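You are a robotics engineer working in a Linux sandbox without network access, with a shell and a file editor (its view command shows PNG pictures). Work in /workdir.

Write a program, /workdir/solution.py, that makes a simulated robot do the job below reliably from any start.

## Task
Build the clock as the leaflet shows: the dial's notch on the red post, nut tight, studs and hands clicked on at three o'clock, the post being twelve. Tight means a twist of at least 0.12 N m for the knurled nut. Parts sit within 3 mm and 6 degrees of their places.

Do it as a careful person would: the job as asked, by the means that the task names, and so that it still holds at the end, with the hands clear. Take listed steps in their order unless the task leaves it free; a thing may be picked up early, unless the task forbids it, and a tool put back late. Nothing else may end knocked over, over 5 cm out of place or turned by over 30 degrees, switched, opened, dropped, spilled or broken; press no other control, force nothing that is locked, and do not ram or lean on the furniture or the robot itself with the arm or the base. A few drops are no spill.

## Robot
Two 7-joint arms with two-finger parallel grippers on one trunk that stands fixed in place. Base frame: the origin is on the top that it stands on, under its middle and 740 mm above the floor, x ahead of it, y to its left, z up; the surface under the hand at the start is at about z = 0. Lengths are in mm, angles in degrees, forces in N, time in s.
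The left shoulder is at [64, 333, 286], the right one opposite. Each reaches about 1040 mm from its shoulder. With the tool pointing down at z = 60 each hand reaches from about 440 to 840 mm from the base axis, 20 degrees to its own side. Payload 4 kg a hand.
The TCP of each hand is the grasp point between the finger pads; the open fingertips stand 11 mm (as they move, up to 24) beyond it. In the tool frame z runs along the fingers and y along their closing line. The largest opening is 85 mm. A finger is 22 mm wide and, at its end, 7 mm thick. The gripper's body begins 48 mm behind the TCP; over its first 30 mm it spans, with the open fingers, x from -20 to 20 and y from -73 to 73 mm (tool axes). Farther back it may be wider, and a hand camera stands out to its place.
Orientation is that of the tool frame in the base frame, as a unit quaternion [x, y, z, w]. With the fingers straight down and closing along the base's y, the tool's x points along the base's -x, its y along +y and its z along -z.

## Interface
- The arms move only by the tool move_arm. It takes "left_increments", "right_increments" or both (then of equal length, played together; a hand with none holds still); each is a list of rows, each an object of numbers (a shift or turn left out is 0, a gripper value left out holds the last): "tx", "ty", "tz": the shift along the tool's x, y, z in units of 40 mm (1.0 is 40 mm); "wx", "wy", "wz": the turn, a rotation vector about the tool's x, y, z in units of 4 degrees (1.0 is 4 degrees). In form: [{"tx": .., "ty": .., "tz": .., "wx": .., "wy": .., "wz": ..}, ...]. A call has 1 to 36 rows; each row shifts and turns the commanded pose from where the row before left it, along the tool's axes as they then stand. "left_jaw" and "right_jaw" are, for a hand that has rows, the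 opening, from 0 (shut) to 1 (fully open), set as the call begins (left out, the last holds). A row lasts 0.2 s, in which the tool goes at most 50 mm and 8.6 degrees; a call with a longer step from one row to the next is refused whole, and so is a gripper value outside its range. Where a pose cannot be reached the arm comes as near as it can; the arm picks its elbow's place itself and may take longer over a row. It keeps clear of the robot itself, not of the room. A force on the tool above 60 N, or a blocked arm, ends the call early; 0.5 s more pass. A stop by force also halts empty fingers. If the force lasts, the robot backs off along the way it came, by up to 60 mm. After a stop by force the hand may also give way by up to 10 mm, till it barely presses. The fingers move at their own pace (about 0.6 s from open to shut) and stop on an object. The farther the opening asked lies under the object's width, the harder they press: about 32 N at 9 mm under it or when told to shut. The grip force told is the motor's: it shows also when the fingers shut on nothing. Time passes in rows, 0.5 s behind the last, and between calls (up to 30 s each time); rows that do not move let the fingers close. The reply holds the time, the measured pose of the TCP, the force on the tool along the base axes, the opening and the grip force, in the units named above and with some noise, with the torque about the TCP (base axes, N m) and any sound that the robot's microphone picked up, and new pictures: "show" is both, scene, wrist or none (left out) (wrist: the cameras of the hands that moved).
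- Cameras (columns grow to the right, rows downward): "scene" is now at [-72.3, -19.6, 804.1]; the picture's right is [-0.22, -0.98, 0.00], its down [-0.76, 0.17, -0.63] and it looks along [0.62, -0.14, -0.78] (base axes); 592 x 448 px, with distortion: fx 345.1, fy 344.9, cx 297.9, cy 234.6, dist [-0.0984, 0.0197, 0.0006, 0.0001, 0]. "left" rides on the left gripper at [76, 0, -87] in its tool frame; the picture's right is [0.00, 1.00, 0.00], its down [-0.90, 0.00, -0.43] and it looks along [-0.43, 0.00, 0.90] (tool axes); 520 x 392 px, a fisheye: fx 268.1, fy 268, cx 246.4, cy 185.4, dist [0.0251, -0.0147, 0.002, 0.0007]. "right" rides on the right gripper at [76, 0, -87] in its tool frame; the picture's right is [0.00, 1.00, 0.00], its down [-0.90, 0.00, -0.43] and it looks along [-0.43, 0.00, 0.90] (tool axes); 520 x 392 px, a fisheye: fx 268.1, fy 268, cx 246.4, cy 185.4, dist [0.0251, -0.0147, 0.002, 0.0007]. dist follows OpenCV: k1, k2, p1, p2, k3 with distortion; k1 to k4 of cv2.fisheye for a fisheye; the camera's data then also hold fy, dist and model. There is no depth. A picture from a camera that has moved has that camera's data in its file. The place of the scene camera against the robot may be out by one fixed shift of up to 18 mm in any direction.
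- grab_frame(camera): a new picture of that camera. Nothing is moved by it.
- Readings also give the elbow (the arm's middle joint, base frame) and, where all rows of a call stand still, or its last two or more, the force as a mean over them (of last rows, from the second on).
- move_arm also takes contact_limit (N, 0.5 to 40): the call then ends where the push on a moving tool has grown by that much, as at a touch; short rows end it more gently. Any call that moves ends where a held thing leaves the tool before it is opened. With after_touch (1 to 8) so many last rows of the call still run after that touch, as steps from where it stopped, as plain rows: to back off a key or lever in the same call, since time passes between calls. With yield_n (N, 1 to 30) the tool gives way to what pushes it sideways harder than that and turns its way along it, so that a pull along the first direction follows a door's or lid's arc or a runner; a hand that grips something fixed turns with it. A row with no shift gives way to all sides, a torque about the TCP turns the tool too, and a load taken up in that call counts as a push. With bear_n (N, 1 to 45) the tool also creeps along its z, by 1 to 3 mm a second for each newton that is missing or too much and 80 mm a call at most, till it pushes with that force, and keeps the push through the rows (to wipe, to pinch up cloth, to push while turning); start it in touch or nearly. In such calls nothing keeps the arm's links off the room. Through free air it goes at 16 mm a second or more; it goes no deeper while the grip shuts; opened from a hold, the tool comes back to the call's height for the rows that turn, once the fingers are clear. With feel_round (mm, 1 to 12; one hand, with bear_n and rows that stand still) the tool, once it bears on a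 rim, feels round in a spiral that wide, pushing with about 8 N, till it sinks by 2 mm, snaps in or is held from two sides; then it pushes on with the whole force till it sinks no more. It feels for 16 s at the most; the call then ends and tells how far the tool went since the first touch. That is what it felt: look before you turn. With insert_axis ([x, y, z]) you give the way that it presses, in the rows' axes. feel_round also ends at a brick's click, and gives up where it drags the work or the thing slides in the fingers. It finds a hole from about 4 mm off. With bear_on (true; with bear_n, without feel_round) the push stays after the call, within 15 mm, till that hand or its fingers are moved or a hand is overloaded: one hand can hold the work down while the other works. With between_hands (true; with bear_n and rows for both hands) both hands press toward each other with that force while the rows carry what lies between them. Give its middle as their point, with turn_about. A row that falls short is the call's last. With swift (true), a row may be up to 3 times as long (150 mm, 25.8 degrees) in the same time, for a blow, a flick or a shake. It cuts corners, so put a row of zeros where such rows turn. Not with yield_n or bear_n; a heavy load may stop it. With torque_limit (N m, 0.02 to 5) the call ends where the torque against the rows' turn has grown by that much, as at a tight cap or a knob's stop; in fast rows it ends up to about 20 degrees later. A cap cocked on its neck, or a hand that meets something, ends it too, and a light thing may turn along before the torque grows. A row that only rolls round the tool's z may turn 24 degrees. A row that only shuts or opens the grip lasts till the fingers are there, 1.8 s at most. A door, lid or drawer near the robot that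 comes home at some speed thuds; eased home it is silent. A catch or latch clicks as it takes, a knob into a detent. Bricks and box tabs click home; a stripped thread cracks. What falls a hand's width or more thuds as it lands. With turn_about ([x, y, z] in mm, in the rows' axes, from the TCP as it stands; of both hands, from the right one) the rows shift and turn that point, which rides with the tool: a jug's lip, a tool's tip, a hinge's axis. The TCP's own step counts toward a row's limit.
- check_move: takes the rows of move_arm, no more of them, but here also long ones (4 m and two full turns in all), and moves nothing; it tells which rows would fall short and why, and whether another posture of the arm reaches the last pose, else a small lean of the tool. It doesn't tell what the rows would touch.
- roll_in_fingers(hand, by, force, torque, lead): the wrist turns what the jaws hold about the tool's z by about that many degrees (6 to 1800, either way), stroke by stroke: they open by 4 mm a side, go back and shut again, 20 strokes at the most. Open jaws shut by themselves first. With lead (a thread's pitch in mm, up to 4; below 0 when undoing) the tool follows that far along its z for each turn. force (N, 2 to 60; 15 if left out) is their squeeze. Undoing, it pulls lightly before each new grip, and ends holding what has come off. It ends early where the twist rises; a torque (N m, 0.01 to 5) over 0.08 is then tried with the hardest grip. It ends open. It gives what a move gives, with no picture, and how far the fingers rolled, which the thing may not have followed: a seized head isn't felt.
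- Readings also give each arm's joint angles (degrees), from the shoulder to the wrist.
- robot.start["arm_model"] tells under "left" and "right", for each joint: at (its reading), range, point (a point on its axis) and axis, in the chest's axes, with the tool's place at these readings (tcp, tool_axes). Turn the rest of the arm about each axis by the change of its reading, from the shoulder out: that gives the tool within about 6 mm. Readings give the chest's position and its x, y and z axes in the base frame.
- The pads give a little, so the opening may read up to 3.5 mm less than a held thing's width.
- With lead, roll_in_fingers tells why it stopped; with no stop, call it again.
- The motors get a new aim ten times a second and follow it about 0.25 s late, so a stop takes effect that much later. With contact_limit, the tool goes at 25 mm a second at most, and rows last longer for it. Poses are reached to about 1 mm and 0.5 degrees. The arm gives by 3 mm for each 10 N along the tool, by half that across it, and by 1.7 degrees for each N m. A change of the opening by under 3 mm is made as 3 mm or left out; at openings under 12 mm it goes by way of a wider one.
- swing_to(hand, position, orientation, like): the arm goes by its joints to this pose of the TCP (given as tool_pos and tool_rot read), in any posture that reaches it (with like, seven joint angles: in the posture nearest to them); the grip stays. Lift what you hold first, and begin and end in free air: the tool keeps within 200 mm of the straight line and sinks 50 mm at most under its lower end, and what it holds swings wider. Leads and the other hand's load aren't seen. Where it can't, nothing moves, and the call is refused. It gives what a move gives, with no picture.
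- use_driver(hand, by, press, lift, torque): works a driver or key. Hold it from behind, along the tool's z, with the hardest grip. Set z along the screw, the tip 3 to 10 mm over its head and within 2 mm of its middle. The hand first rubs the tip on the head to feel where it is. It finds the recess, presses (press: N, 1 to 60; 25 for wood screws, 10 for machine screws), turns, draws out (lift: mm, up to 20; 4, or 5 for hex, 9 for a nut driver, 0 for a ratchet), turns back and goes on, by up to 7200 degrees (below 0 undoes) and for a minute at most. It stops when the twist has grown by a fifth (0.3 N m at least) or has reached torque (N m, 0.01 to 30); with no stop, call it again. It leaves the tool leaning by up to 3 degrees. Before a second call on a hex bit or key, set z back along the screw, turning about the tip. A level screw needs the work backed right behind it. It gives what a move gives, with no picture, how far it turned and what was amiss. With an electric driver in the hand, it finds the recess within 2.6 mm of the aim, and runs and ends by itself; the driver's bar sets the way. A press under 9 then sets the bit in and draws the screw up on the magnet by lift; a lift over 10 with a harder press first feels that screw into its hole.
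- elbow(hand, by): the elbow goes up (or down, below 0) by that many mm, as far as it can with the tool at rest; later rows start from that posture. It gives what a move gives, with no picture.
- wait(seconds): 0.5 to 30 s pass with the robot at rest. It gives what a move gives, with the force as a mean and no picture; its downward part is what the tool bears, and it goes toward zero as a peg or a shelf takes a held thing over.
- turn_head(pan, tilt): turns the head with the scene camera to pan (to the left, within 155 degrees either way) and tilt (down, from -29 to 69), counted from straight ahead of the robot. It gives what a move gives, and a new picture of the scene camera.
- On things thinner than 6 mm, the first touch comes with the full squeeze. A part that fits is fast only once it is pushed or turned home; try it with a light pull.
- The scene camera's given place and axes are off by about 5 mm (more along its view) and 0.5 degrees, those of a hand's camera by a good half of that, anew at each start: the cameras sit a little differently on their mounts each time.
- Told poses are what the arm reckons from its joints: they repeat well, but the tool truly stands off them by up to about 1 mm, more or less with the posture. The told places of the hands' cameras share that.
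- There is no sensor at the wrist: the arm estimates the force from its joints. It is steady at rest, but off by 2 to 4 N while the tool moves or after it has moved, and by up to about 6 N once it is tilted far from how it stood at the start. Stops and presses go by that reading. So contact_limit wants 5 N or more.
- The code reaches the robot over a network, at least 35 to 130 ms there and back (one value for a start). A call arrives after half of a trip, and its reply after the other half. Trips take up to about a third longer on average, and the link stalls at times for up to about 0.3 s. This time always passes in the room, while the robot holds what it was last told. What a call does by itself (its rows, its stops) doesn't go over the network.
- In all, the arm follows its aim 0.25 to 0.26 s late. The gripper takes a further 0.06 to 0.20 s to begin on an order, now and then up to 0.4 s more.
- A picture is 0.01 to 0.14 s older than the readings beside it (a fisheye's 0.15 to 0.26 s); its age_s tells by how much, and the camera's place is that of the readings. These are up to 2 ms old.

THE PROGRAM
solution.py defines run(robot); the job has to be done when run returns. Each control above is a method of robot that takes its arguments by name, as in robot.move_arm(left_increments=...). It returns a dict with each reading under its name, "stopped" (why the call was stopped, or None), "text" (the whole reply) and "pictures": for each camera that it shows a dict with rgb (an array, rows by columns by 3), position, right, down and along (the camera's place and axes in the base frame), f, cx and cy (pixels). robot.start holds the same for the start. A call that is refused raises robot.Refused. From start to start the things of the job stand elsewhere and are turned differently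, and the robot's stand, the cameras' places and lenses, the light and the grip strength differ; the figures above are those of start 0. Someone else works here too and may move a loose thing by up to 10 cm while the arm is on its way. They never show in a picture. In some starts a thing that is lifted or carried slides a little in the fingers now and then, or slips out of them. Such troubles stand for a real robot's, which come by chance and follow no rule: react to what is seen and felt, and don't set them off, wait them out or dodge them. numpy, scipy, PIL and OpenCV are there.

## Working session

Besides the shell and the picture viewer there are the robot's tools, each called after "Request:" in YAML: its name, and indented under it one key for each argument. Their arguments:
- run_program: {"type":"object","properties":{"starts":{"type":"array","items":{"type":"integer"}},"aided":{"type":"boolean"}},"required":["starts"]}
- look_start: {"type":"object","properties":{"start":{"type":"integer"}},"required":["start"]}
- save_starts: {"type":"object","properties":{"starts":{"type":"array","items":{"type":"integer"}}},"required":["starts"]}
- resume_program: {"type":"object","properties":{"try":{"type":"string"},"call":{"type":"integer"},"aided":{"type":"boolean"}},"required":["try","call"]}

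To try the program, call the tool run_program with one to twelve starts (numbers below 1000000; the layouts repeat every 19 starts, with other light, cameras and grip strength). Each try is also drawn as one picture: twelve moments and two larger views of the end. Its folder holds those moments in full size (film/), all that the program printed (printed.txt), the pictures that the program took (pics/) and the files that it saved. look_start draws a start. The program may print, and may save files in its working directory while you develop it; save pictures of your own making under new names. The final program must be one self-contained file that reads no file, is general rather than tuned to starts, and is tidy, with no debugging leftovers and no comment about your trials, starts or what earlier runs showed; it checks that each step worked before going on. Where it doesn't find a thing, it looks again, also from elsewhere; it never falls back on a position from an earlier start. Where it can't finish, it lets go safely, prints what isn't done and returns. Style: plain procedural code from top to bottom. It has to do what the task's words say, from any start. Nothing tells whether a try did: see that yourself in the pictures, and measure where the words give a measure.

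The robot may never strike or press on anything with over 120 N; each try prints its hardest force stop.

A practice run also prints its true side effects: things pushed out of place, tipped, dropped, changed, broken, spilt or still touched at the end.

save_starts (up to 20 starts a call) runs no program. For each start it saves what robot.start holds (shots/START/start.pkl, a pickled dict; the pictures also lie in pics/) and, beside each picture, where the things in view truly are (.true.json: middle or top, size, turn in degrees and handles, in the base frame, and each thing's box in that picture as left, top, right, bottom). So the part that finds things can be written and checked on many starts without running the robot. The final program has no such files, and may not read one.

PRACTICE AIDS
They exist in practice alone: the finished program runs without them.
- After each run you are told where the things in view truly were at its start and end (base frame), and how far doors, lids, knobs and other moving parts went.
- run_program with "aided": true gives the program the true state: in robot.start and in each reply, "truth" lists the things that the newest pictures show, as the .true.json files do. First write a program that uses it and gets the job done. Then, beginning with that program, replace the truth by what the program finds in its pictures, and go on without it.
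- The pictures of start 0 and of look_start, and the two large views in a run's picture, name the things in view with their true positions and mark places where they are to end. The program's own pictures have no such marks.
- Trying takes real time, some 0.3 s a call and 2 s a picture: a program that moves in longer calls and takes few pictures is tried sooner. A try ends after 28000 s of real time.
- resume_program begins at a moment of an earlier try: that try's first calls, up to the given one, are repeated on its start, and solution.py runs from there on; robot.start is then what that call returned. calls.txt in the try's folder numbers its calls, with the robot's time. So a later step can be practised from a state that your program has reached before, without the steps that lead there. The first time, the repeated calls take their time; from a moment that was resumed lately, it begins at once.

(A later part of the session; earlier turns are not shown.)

Request:
run_program:
  starts: [218,219,220,221,222,223,224,225,226,227,228,229]

```text
start 218: the program ran to its end; ended at 1111 s after 609 calls; force stops 0; side effects: none; picture: runs/081_start218/film.png
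truly, at the start (base frame, mm): clock jig middle [680.0, -437.0, 38.0], turned 135.0 degrees; clock movement middle [705.0, -234.0, 30.0], turned -15.0 degrees; rubber washer middle [592.0, -178.0, 17.0], turned 135.0 degrees; poured dial middle [843.0, -592.0, 39.0], turned 100.0 degrees; brass washer middle [557.0, -143.0, 17.0], turned 135.0 degrees; knurled nut middle [622.0, -337.0, 10.0], turned -9.0 degrees; hour stud middle [557.0, -280.0, 13.0], turned -157.0 degrees; hour stud middle [518.0, -266.0, 13.0], turned -77.0 degrees; hour stud middle [535.0, -186.0, 13.0], turned 73.0 degrees; hour stud middle [467.0, -95.0, 7.0], turned 85.0 degrees; hour hand middle [513.0, -315.0, 21.0], turned 135.0 degrees; minute hand middle [467.0, -347.0, 21.0], turned 45.0 degrees; leaflet middle [496.0, -629.0, 133.0], turned 133.0 degrees
truly, at the end (base frame, mm): clock jig middle [680.0, -437.0, 38.0], turned 135.0 degrees; clock movement middle [684.0, -433.0, 60.0], turned 135.0 degrees; rubber washer middle [683.0, -433.0, 54.0], turned 13.0 degrees; poured dial middle [683.0, -433.0, 58.0], turned 135.0 degrees; brass washer middle [684.0, -433.0, 62.0], turned -3.0 degrees; knurled nut middle [684.0, -433.0, 66.0], turned -141.0 degrees; hour stud middle [732.0, -384.0, 62.0], turned 3.0 degrees; hour stud middle [732.0, -482.0, 62.0], turned 36.0 degrees; hour stud middle [635.0, -482.0, 62.0], turned 75.0 degrees; hour stud middle [635.0, -385.0, 62.0], turned -26.0 degrees; hour hand middle [673.0, -423.0, 74.0], turned 135.0 degrees; minute hand middle [666.0, -450.0, 81.0], turned 134.0 degrees; clock work board middle [700.0, -417.0, 18.0], turned 135.0 degrees; leaflet middle [496.0, -629.0, 133.0], turned 133.0 degrees
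The clock is built.

start 219: the program ran to its end; ended at 867 s after 497 calls; force stops 0; side effects: none; picture: runs/081_start219/film.png
truly, at the start (base frame, mm): clock jig middle [604.0, -354.0, 38.0], turned 135.0 degrees; clock movement middle [336.0, -86.0, 30.0], turned 33.0 degrees; rubber washer middle [515.0, -96.0, 17.0], turned 135.0 degrees; poured dial middle [768.0, -508.0, 39.0], turned 100.0 degrees; brass washer middle [480.0, -61.0, 17.0], turned 135.0 degrees; knurled nut middle [520.0, -280.0, 10.0], turned 27.0 degrees; hour stud middle [505.0, -135.0, 13.0], turned -108.0 degrees; hour stud middle [421.0, -164.0, 13.0], turned -153.0 degrees; hour stud middle [497.0, -60.0, 13.0], turned -43.0 degrees; hour stud middle [453.0, -75.0, 13.0], turned 38.0 degrees; hour hand middle [437.0, -233.0, 21.0], turned 135.0 degrees; minute hand middle [391.0, -265.0, 21.0], turned 45.0 degrees; leaflet middle [375.0, -531.0, 133.0], turned 131.0 degrees; clock work board middle [624.0, -334.0, 18.0], turned 135.0 degrees
truly, at the end (base frame, mm): clock jig middle [605.0, -354.0, 38.0], turned 135.0 degrees; clock movement middle [608.0, -350.0, 60.0], turned -135.0 degrees; rubber washer middle [608.0, -350.0, 54.0], turned 10.0 degrees; poured dial middle [608.0, -349.0, 58.0], turned 136.0 degrees; brass washer middle [608.0, -349.0, 62.0], turned 0.0 degrees; knurled nut middle [608.0, -350.0, 66.0], turned -124.0 degrees; hour stud middle [558.0, -301.0, 62.0], turned -33.0 degrees; hour stud middle [658.0, -397.0, 62.0], turned -60.0 degrees; hour stud middle [560.0, -399.0, 62.0], turned -40.0 degrees; hour stud middle [656.0, -300.0, 62.0], turned -148.0 degrees; hour hand middle [598.0, -340.0, 74.0], turned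 137.0 degrees; minute hand middle [591.0, -367.0, 81.0], turned 134.0 degrees; clock work board middle [625.0, -334.0, 18.0], turned 135.0 degrees; leaflet middle [375.0, -531.0, 133.0], turned 131.0 degrees
The clock is built.

start 220: the program ran to its end; ended at 831 s after 464 calls; force stops 0; side effects: none; picture: runs/081_start220/film.png
truly, at the start (base frame, mm): clock jig middle [666.0, -414.0, 38.0], turned 135.0 degrees; clock movement middle [790.0, -312.0, 30.0], turned 176.0 degrees; rubber washer middle [581.0, -155.0, 17.0], turned 135.0 degrees; poured dial middle [828.0, -570.0, 39.0], turned 100.0 degrees; brass washer middle [546.0, -119.0, 17.0], turned 135.0 degrees; knurled nut middle [562.0, -262.0, 10.0], turned -60.0 degrees; hour stud middle [533.0, -269.0, 13.0], turned -50.0 degrees; hour stud middle [503.0, -237.0, 13.0], turned -11.0 degrees; hour stud middle [520.0, -125.0, 13.0], turned 20.0 degrees; hour stud middle [456.0, -209.0, 13.0], turned -128.0 degrees; hour hand middle [500.0, -291.0, 21.0], turned 135.0 degrees; minute hand middle [454.0, -323.0, 21.0], turned 45.0 degrees; leaflet middle [502.0, -636.0, 133.0], turned 130.0 degrees; clock work board middle [687.0, -394.0, 18.0], turned 135.0 degrees
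truly, at the end (base frame, mm): clock jig middle [666.0, -414.0, 38.0], turned 135.0 degrees; rubber washer middle [669.0, -410.0, 54.0], turned 12.0 degrees; poured dial middle [670.0, -410.0, 58.0], turned 135.0 degrees; brass washer middle [670.0, -410.0, 62.0], turned 0.0 degrees; knurled nut middle [669.0, -410.0, 66.0], turned -39.0 degrees; hour stud middle [719.0, -362.0, 62.0], turned 140.0 degrees; hour stud middle [621.0, -459.0, 62.0], turned -121.0 degrees; hour stud middle [621.0, -361.0, 62.0], turned -80.0 degrees; hour stud middle [718.0, -460.0, 62.0], turned -38.0 degrees; hour hand middle [659.0, -400.0, 74.0], turned 135.0 degrees; minute hand middle [653.0, -427.0, 81.0], turned 135.0 degrees; clock work board middle [687.0, -394.0, 18.0], turned 135.0 degrees; leaflet middle [502.0, -636.0, 133.0], turned 130.0 degrees
The clock is built.

start 221: the program ran to its end; ended at 831 s after 460 calls; force stops 0; side effects: none; picture: runs/081_start221/film.png
truly, at the start (base frame, mm): clock jig middle [613.0, -420.0, 38.0], turned 130.0 degrees; clock movement middle [661.0, -199.0, 30.0], turned -163.0 degrees; rubber washer middle [557.0, -143.0, 17.0], turned 135.0 degrees; poured dial middle [808.0, -557.0, 39.0], turned 100.0 degrees; brass washer middle [521.0, -108.0, 17.0], turned 135.0 degrees; knurled nut middle [555.0, -310.0, 10.0], turned 174.0 degrees; hour stud middle [595.0, -146.0, 13.0], turned -44.0 degrees; hour stud middle [440.0, -184.0, 13.0], turned -147.0 degrees; hour stud middle [518.0, -125.0, 12.0], turned 158.0 degrees; hour stud middle [397.0, -132.0, 13.0], turned 93.0 degrees; hour hand middle [477.0, -280.0, 21.0], turned 135.0 degrees; minute hand middle [432.0, -312.0, 21.0], turned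 45.0 degrees; leaflet middle [461.0, -617.0, 133.0], turned 141.0 degrees; clock work board middle [665.0, -382.0, 18.0], turned 135.0 degrees
truly, at the end (base frame, mm): clock jig middle [614.0, -420.0, 38.0], turned 130.0 degrees; clock movement middle [618.0, -416.0, 60.0], turned 41.0 degrees; rubber washer middle [618.0, -416.0, 54.0], turned 9.0 degrees; poured dial middle [618.0, -416.0, 58.0], turned 130.0 degrees; brass washer middle [618.0, -416.0, 62.0], turned 18.0 degrees; knurled nut middle [618.0, -416.0, 66.0], turned -161.0 degrees; hour stud middle [662.0, -470.0, 62.0], turned 41.0 degrees; hour stud middle [565.0, -461.0, 62.0], turned 9.0 degrees; hour stud middle [574.0, -363.0, 62.0], turned -157.0 degrees; hour stud middle [671.0, -373.0, 62.0], turned -103.0 degrees; hour hand middle [609.0, -405.0, 74.0], turned 128.0 degrees; minute hand middle [599.0, -431.0, 81.0], turned 130.0 degrees; clock work board middle [665.0, -382.0, 18.0], turned 135.0 degrees; leaflet middle [461.0, -617.0, 133.0], turned 141.0 degrees
The clock is built.

start 222: the program ran to its end; ended at 756 s after 411 calls; force stops 0; side effects: none; picture: runs/081_start222/film.png
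truly, at the start (base frame, mm): clock jig middle [609.0, -367.0, 38.0], turned 135.0 degrees; clock movement middle [543.0, -199.0, 30.0], turned 139.0 degrees; rubber washer middle [521.0, -108.0, 17.0], turned 135.0 degrees; poured dial middle [773.0, -521.0, 39.0], turned 100.0 degrees; brass washer middle [486.0, -72.0, 17.0], turned 135.0 degrees; knurled nut middle [491.0, -269.0, 10.0], turned -98.0 degrees; hour stud middle [445.0, -202.0, 13.0], turned -114.0 degrees; hour stud middle [467.0, -159.0, 19.0], turned -45.0 degrees; hour stud middle [429.0, -173.0, 13.0], turned 94.0 degrees; hour stud middle [338.0, -82.0, 7.0], turned 145.0 degrees; hour hand middle [442.0, -245.0, 21.0], turned 135.0 degrees; minute hand middle [396.0, -277.0, 21.0], turned 45.0 degrees; leaflet middle [377.0, -527.0, 133.0], turned 128.0 degrees
truly, at the end (base frame, mm): clock jig middle [609.0, -367.0, 38.0], turned 135.0 degrees; clock movement middle [613.0, -362.0, 60.0], turned -45.0 degrees; rubber washer middle [613.0, -362.0, 54.0], turned 23.0 degrees; poured dial middle [613.0, -362.0, 58.0], turned 135.0 degrees; brass washer middle [613.0, -362.0, 62.0], turned -1.0 degrees; knurled nut middle [613.0, -362.0, 66.0], turned -132.0 degrees; hour stud middle [662.0, -411.0, 62.0], turned -13.0 degrees; hour stud middle [565.0, -313.0, 62.0], turned -130.0 degrees; hour stud middle [564.0, -411.0, 62.0], turned 60.0 degrees; hour stud middle [662.0, -313.0, 62.0], turned -46.0 degrees; hour hand middle [603.0, -351.0, 74.0], turned 134.0 degrees; minute hand middle [596.0, -378.0, 81.0], turned 134.0 degrees; clock work board middle [629.0, -347.0, 18.0], turned 135.0 degrees; leaflet middle [377.0, -527.0, 133.0], turned 128.0 degrees
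The clock is built.

start 223: the program ran to its end; ended at 750 s after 444 calls; force stops 0; side effects: none; picture: runs/081_start223/film.png
truly, at the start (base frame, mm): clock jig middle [726.0, -394.0, 38.0], turned -46.0 degrees; clock movement middle [377.0, -269.0, 30.0], turned 80.0 degrees; rubber washer middle [592.0, -178.0, 17.0], turned 135.0 degrees; poured dial middle [843.0, -592.0, 39.0], turned 100.0 degrees; brass washer middle [557.0, -143.0, 17.0], turned 135.0 degrees; knurled nut middle [575.0, -319.0, 10.0], turned -28.0 degrees; hour stud middle [607.0, -242.0, 13.0], turned -14.0 degrees; hour stud middle [481.0, -213.0, 13.0], turned 24.0 degrees; hour stud middle [521.0, -167.0, 13.0], turned -43.0 degrees; hour stud middle [436.0, -174.0, 13.0], turned -73.0 degrees; hour hand middle [513.0, -315.0, 21.0], turned 135.0 degrees; minute hand middle [467.0, -347.0, 21.0], turned 45.0 degrees; leaflet middle [441.0, -559.0, 133.0], turned 133.0 degrees; clock work board middle [700.0, -417.0, 18.0], turned 135.0 degrees
truly, at the end (base frame, mm): clock jig middle [727.0, -394.0, 38.0], turned -46.0 degrees; clock movement middle [722.0, -397.0, 60.0], turned 44.0 degrees; rubber washer middle [722.0, -397.0, 54.0], turned 12.0 degrees; poured dial middle [722.0, -397.0, 58.0], turned -46.0 degrees; brass washer middle [723.0, -397.0, 62.0], turned -1.0 degrees; knurled nut middle [722.0, -397.0, 66.0], turned -90.0 degrees; hour stud middle [673.0, -445.0, 62.0], turned -7.0 degrees; hour stud middle [674.0, -347.0, 62.0], turned -51.0 degrees; hour stud middle [770.0, -446.0, 62.0], turned -134.0 degrees; hour stud middle [772.0, -349.0, 62.0], turned -83.0 degrees; hour hand middle [732.0, -408.0, 74.0], turned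 -46.0 degrees; minute hand middle [739.0, -380.0, 81.0], turned -44.0 degrees; clock work board middle [700.0, -417.0, 18.0], turned 135.0 degrees; leaflet middle [441.0, -559.0, 133.0], turned 133.0 degrees
The clock is built.

start 224: the program ran to its end; ended at 762 s after 422 calls; force stops 0; side effects: none; picture: runs/081_start224/film.png
truly, at the start (base frame, mm): clock jig middle [550.0, -377.0, 38.0], turned 44.0 degrees; clock movement middle [600.0, -150.0, 30.0], turned 116.0 degrees; rubber washer middle [522.0, -108.0, 17.0], turned 135.0 degrees; poured dial middle [773.0, -521.0, 39.0], turned 100.0 degrees; brass washer middle [486.0, -72.0, 17.0], turned 135.0 degrees; knurled nut middle [491.0, -259.0, 10.0], turned 66.0 degrees; hour stud middle [520.0, -166.0, 13.0], turned -153.0 degrees; hour stud middle [474.0, -121.0, 13.0], turned 58.0 degrees; hour stud middle [439.0, -167.0, 13.0], turned 31.0 degrees; hour stud middle [460.0, -59.0, 13.0], turned 149.0 degrees; hour hand middle [442.0, -244.0, 21.0], turned 135.0 degrees; minute hand middle [396.0, -277.0, 21.0], turned 45.0 degrees; leaflet middle [382.0, -505.0, 133.0], turned 132.0 degrees; clock work board middle [629.0, -346.0, 18.0], turned 135.0 degrees
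truly, at the end (base frame, mm): clock jig middle [550.0, -376.0, 38.0], turned 44.0 degrees; clock movement middle [553.0, -381.0, 60.0], turned -136.0 degrees; rubber washer middle [554.0, -380.0, 54.0], turned 24.0 degrees; poured dial middle [554.0, -380.0, 58.0], turned 44.0 degrees; brass washer middle [553.0, -380.0, 62.0], turned -2.0 degrees; knurled nut middle [553.0, -381.0, 66.0], turned 73.0 degrees; hour stud middle [602.0, -429.0, 62.0], turned -59.0 degrees; hour stud middle [505.0, -330.0, 62.0], turned -33.0 degrees; hour stud middle [504.0, -428.0, 62.0], turned 32.0 degrees; hour stud middle [603.0, -332.0, 62.0], turned 12.0 degrees; hour hand middle [563.0, -370.0, 74.0], turned 46.0 degrees; minute hand middle [537.0, -363.0, 81.0], turned 42.0 degrees; clock work board middle [630.0, -346.0, 18.0], turned 135.0 degrees; leaflet middle [382.0, -505.0, 133.0], turned 132.0 degrees
The clock is built.

start 225: the program ran to its end; ended at 818 s after 456 calls; force stops 0; side effects: none; picture: runs/081_start225/film.png
truly, at the start (base frame, mm): clock jig middle [645.0, -472.0, 38.0], turned 135.0 degrees; clock movement middle [629.0, -284.0, 30.0], turned -125.0 degrees; rubber washer middle [557.0, -214.0, 17.0], turned 135.0 degrees; poured dial middle [808.0, -627.0, 39.0], turned 100.0 degrees; brass washer middle [522.0, -178.0, 17.0], turned 135.0 degrees; knurled nut middle [568.0, -381.0, 10.0], turned -86.0 degrees; hour stud middle [479.0, -307.0, 13.0], turned 129.0 degrees; hour stud middle [438.0, -272.0, 13.0], turned -115.0 degrees; hour stud middle [477.0, -240.0, 19.0], turned -45.0 degrees; hour stud middle [361.0, -201.0, 7.0], turned 47.0 degrees; hour hand middle [477.0, -351.0, 21.0], turned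 135.0 degrees; minute hand middle [432.0, -383.0, 21.0], turned 45.0 degrees; leaflet middle [441.0, -664.0, 133.0], turned 127.0 degrees; clock work board middle [665.0, -452.0, 18.0], turned 135.0 degrees
truly, at the end (base frame, mm): clock jig middle [645.0, -473.0, 38.0], turned 135.0 degrees; clock movement middle [649.0, -467.0, 60.0], turned 45.0 degrees; rubber washer middle [650.0, -467.0, 54.0], turned 167.0 degrees; poured dial middle [649.0, -468.0, 58.0], turned 135.0 degrees; knurled nut middle [649.0, -467.0, 66.0], turned 140.0 degrees; hour stud middle [601.0, -517.0, 62.0], turned 142.0 degrees; hour stud middle [698.0, -419.0, 62.0], turned 76.0 degrees; hour stud middle [698.0, -517.0, 62.0], turned 46.0 degrees; hour stud middle [600.0, -420.0, 62.0], turned -54.0 degrees; hour hand middle [639.0, -457.0, 74.0], turned 135.0 degrees; minute hand middle [632.0, -484.0, 81.0], turned 133.0 degrees; clock work board middle [665.0, -452.0, 18.0], turned 135.0 degrees; leaflet middle [441.0, -664.0, 133.0], turned 127.0 degrees
The clock is built.

start 226: the program ran to its end; ended at 729 s after 413 calls; force stops 0; side effects: none; picture: runs/081_start226/film.png
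truly, at the start (base frame, mm): clock jig middle [604.0, -391.0, 38.0], turned 132.0 degrees; clock movement middle [619.0, -204.0, 30.0], turned -47.0 degrees; rubber washer middle [536.0, -111.0, 17.0], turned 135.0 degrees; poured dial middle [790.0, -523.0, 39.0], turned 100.0 degrees; brass washer middle [501.0, -76.0, 17.0], turned 135.0 degrees; knurled nut middle [526.0, -260.0, 10.0], turned -131.0 degrees; hour stud middle [461.0, -181.0, 13.0], turned 131.0 degrees; hour stud middle [406.0, -152.0, 13.0], turned -146.0 degrees; hour stud middle [462.0, -106.0, 13.0], turned -55.0 degrees; hour stud middle [419.0, -50.0, 13.0], turned 21.0 degrees; hour hand middle [458.0, -249.0, 21.0], turned 135.0 degrees; minute hand middle [412.0, -281.0, 21.0], turned 45.0 degrees; leaflet middle [407.0, -577.0, 133.0], turned 141.0 degrees; clock work board middle [646.0, -349.0, 18.0], turned 135.0 degrees
truly, at the end (base frame, mm): clock jig middle [604.0, -391.0, 38.0], turned 132.0 degrees; clock movement middle [608.0, -387.0, 60.0], turned 132.0 degrees; rubber washer middle [607.0, -387.0, 54.0], turned 11.0 degrees; poured dial middle [608.0, -387.0, 58.0], turned 132.0 degrees; brass washer middle [607.0, -387.0, 62.0], turned -5.0 degrees; knurled nut middle [608.0, -387.0, 66.0], turned 174.0 degrees; hour stud middle [556.0, -433.0, 62.0], turned 125.0 degrees; hour stud middle [659.0, -341.0, 62.0], turned 31.0 degrees; hour stud middle [654.0, -438.0, 62.0], turned 32.0 degrees; hour stud middle [562.0, -335.0, 62.0], turned -68.0 degrees; hour hand middle [598.0, -376.0, 74.0], turned 132.0 degrees; minute hand middle [590.0, -402.0, 81.0], turned 130.0 degrees; clock work board middle [646.0, -349.0, 18.0], turned 135.0 degrees; leaflet middle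 [407.0, -577.0, 133.0], turned 141.0 degrees
The clock is built.

start 227: the program ran to its end; ended at 780 s after 434 calls; force stops 0; side effects: none; picture: runs/081_start227/film.png
truly, at the start (base frame, mm): clock jig middle [723.0, -323.0, 38.0], turned -51.0 degrees; clock movement middle [395.0, -189.0, 30.0], turned 134.0 degrees; rubber washer middle [557.0, -143.0, 17.0], turned 135.0 degrees; poured dial middle [808.0, -556.0, 39.0], turned 100.0 degrees; brass washer middle [522.0, -108.0, 17.0], turned 135.0 degrees; knurled nut middle [561.0, -230.0, 10.0], turned -77.0 degrees; hour stud middle [520.0, -165.0, 13.0], turned 176.0 degrees; hour stud middle [537.0, -107.0, 13.0], turned -51.0 degrees; hour stud middle [504.0, -142.0, 13.0], turned 63.0 degrees; hour stud middle [400.0, -92.0, 7.0], turned 133.0 degrees; hour hand middle [477.0, -280.0, 21.0], turned 135.0 degrees; minute hand middle [432.0, -312.0, 21.0], turned 45.0 degrees; leaflet middle [493.0, -642.0, 133.0], turned 127.0 degrees; clock work board middle [665.0, -382.0, 18.0], turned 135.0 degrees
truly, at the end (base frame, mm): clock jig middle [722.0, -323.0, 38.0], turned -51.0 degrees; clock movement middle [717.0, -326.0, 60.0], turned 129.0 degrees; rubber washer middle [717.0, -326.0, 54.0], turned 3.0 degrees; poured dial middle [716.0, -326.0, 58.0], turned -51.0 degrees; brass washer middle [716.0, -326.0, 62.0], turned -7.0 degrees; knurled nut middle [717.0, -326.0, 66.0], turned -115.0 degrees; hour stud middle [770.0, -283.0, 62.0], turned 169.0 degrees; hour stud middle [673.0, -272.0, 62.0], turned 51.0 degrees; hour stud middle [662.0, -369.0, 62.0], turned 47.0 degrees; hour stud middle [759.0, -380.0, 62.0], turned 27.0 degrees;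 hour hand middle [725.0, -338.0, 74.0], turned -53.0 degrees; minute hand middle [736.0, -312.0, 81.0], turned -54.0 degrees; clock work board middle [665.0, -381.0, 18.0], turned 135.0 degrees; leaflet middle [493.0, -642.0, 133.0], turned 127.0 degrees
The clock is built.

start 228: the program ran to its end; ended at 766 s after 415 calls; force stops 0; side effects: none; picture: runs/081_start228/film.png
truly, at the start (base frame, mm): clock jig middle [583.0, -329.0, 38.0], turned 134.0 degrees; clock movement middle [527.0, -118.0, 30.0], turned -41.0 degrees; rubber washer middle [498.0, -69.0, 17.0], turned 134.0 degrees; poured dial middle [744.0, -485.0, 39.0], turned 99.0 degrees; brass washer middle [464.0, -33.0, 17.0], turned 134.0 degrees; knurled nut middle [523.0, -193.0, 10.0], turned 104.0 degrees; hour stud middle [431.0, -137.0, 13.0], turned -152.0 degrees; hour stud middle [543.0, -53.0, 13.0], turned 35.0 degrees; hour stud middle [491.0, -30.0, 13.0], turned 170.0 degrees; hour stud middle [474.0, 3.0, 13.0], turned 62.0 degrees; hour hand middle [417.0, -205.0, 21.0], turned 134.0 degrees; minute hand middle [371.0, -236.0, 21.0], turned 44.0 degrees; leaflet middle [471.0, -609.0, 133.0], turned 138.0 degrees; clock work board middle [603.0, -309.0, 18.0], turned 134.0 degrees
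truly, at the end (base frame, mm): clock jig middle [583.0, -328.0, 38.0], turned 135.0 degrees; clock movement middle [586.0, -324.0, 60.0], turned 135.0 degrees; rubber washer middle [586.0, -323.0, 54.0], turned 25.0 degrees; poured dial middle [586.0, -323.0, 58.0], turned 135.0 degrees; brass washer middle [586.0, -324.0, 62.0], turned 1.0 degrees; knurled nut middle [586.0, -324.0, 66.0], turned 52.0 degrees; hour stud middle [537.0, -275.0, 62.0], turned 120.0 degrees; hour stud middle [635.0, -372.0, 62.0], turned 126.0 degrees; hour stud middle [634.0, -274.0, 62.0], turned -13.0 degrees; hour stud middle [537.0, -372.0, 62.0], turned 53.0 degrees; hour hand middle [575.0, -314.0, 74.0], turned 137.0 degrees; minute hand middle [569.0, -341.0, 81.0], turned 135.0 degrees; clock work board middle [603.0, -309.0, 18.0], turned 134.0 degrees
The clock is built.

start 229: the program ran to its end; ended at 925 s after 527 calls; force stops 0; side effects: none; picture: runs/081_start229/film.png
truly, at the start (base frame, mm): clock jig middle [618.0, -343.0, 38.0], turned 137.0 degrees; clock movement middle [368.0, -83.0, 30.0], turned -152.0 degrees; rubber washer middle [522.0, -108.0, 17.0], turned 135.0 degrees; poured dial middle [773.0, -521.0, 39.0], turned 100.0 degrees; brass washer middle [486.0, -72.0, 17.0], turned 135.0 degrees; knurled nut middle [551.0, -241.0, 10.0], turned -134.0 degrees; hour stud middle [552.0, -92.0, 13.0], turned -133.0 degrees; hour stud middle [498.0, -137.0, 13.0], turned -16.0 degrees; hour stud middle [404.0, -145.0, 13.0], turned 29.0 degrees; hour stud middle [392.0, -8.0, 7.0], turned -125.0 degrees; hour hand middle [442.0, -244.0, 21.0], turned 135.0 degrees; minute hand middle [396.0, -277.0, 21.0], turned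 45.0 degrees; leaflet middle [446.0, -555.0, 133.0], turned 135.0 degrees; clock work board middle [629.0, -346.0, 18.0], turned 135.0 degrees
truly, at the end (base frame, mm): clock jig middle [618.0, -343.0, 38.0], turned 137.0 degrees; clock movement middle [622.0, -339.0, 60.0], turned 47.0 degrees; rubber washer middle [621.0, -339.0, 54.0], turned 17.0 degrees; poured dial middle [622.0, -339.0, 58.0], turned 137.0 degrees; brass washer middle [622.0, -339.0, 62.0], turned 2.0 degrees; knurled nut middle [622.0, -339.0, 66.0], turned -118.0 degrees; hour stud middle [576.0, -390.0, 62.0], turned -129.0 degrees; hour stud middle [673.0, -386.0, 62.0], turned -34.0 degrees; hour stud middle [669.0, -288.0, 62.0], turned -148.0 degrees; hour stud middle [572.0, -292.0, 62.0], turned -75.0 degrees; hour hand middle [611.0, -329.0, 74.0], turned 137.0 degrees; minute hand middle [606.0, -357.0, 81.0], turned 139.0 degrees; clock work board middle [630.0, -346.0, 18.0], turned 135.0 degrees; leaflet middle [446.0, -555.0, 133.0], turned 135.0 degrees
The clock is built.
```

View /workdir/runs/081_start225/film.png

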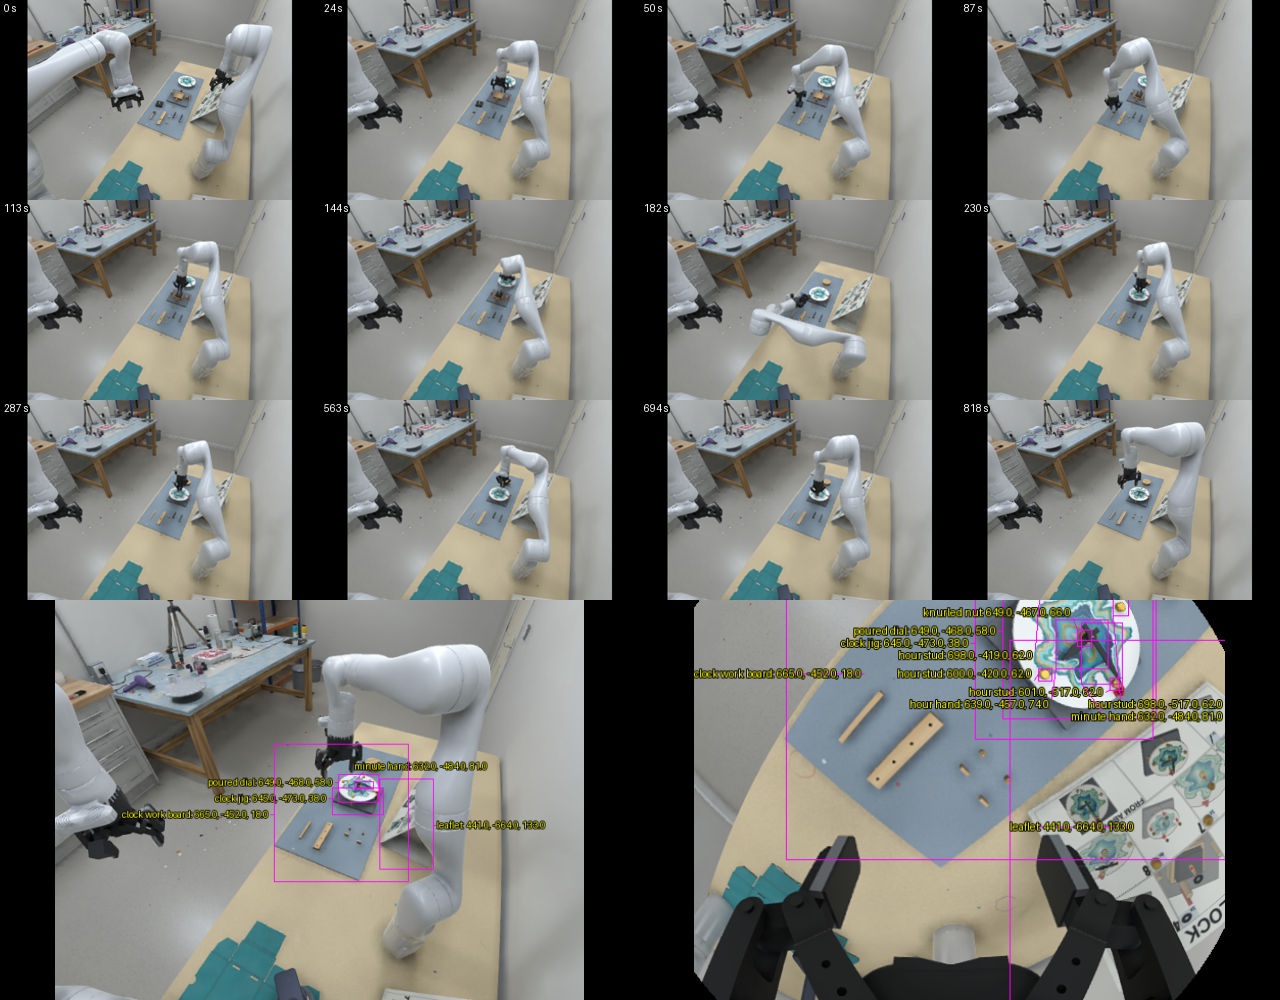

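```bash
cd /workdir; ls runs/081_start225 runs/081_start225/film; cat runs/081_start225/printed.txt; head -5 runs/081_start225/calls.txt; grep -n roll runs/081_start2*/calls.txt | cut -c1-200 | head -40
```

```text
runs/081_start225:
calls.txt
film
film.png
pics
printed.txt
solution.py

runs/081_start225/film:
00_0s.png
01_24s.png
02_50s.png
03_87s.png
04_113s.png
05_144s.png
06_182s.png
07_230s.png
08_287s.png
09_563s.png
10_694s.png
11_818s.png
The clock is built.
1 2.5 s move_arm
2 3.8 s move_arm
3 11.5 s swing_to
4 11.6 s grab_frame
5 17.8 s move_arm
runs/081_start218/calls.txt:197:197 347.4 s roll_in_fingers
runs/081_start218/calls.txt:204:204 420.4 s roll_in_fingers
runs/081_start218/calls.txt:211:211 470.2 s roll_in_fingers
runs/081_start219/calls.txt:210:210 372.6 s roll_in_fingers
runs/081_start219/calls.txt:217:217 445.6 s roll_in_fingers
runs/081_start219/calls.txt:224:224 488.7 s roll_in_fingers
runs/081_start220/calls.txt:197:197 346.6 s roll_in_fingers
runs/081_start220/calls.txt:204:204 419.6 s roll_in_fingers
runs/081_start220/calls.txt:211:211 461.7 s roll_in_fingers
runs/081_start221/calls.txt:198:198 360.5 s roll_in_fingers
runs/081_start221/calls.txt:205:205 433.2 s roll_in_fingers
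runs/081_start221/calls.txt:212:212 475.8 s roll_in_fingers
runs/081_start222/calls.txt:196:196 348.8 s roll_in_fingers
runs/081_start222/calls.txt:203:203 422.4 s roll_in_fingers
runs/081_start222/calls.txt:210:210 465.2 s roll_in_fingers
runs/081_start223/calls.txt:204:204 349.0 s roll_in_fingers
runs/081_start223/calls.txt:211:211 420.6 s roll_in_fingers
runs/081_start223/calls.txt:218:218 470.3 s roll_in_fingers
runs/081_start224/calls.txt:198:198 350.6 s roll_in_fingers
runs/081_start224/calls.txt:205:205 424.9 s roll_in_fingers
runs/081_start224/calls.txt:212:212 467.3 s roll_in_fingers
runs/081_start225/calls.txt:198:198 362.8 s roll_in_fingers
runs/081_start225/calls.txt:205:205 436.9 s roll_in_fingers
runs/081_start225/calls.txt:212:212 479.1 s roll_in_fingers
runs/081_start226/calls.txt:209:209 356.8 s roll_in_fingers
runs/081_start226/calls.txt:216:216 430.2 s roll_in_fingers
runs/081_start226/calls.txt:223:223 471.8 s roll_in_fingers
runs/081_start227/calls.txt:206:206 362.6 s roll_in_fingers
runs/081_start227/calls.txt:213:213 435.1 s roll_in_fingers
runs/081_start227/calls.txt:220:220 484.9 s roll_in_fingers
runs/081_start228/calls.txt:197:197 351.7 s roll_in_fingers
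runs/081_start228/calls.txt:204:204 426.7 s roll_in_fingers
runs/081_start228/calls.txt:211:211 468.1 s roll_in_fingers
runs/081_start229/calls.txt:196:196 349.9 s roll_in_fingers
runs/081_start229/calls.txt:203:203 423.0 s roll_in_fingers
runs/081_start229/calls.txt:210:210 465.2 s roll_in_fingers
```

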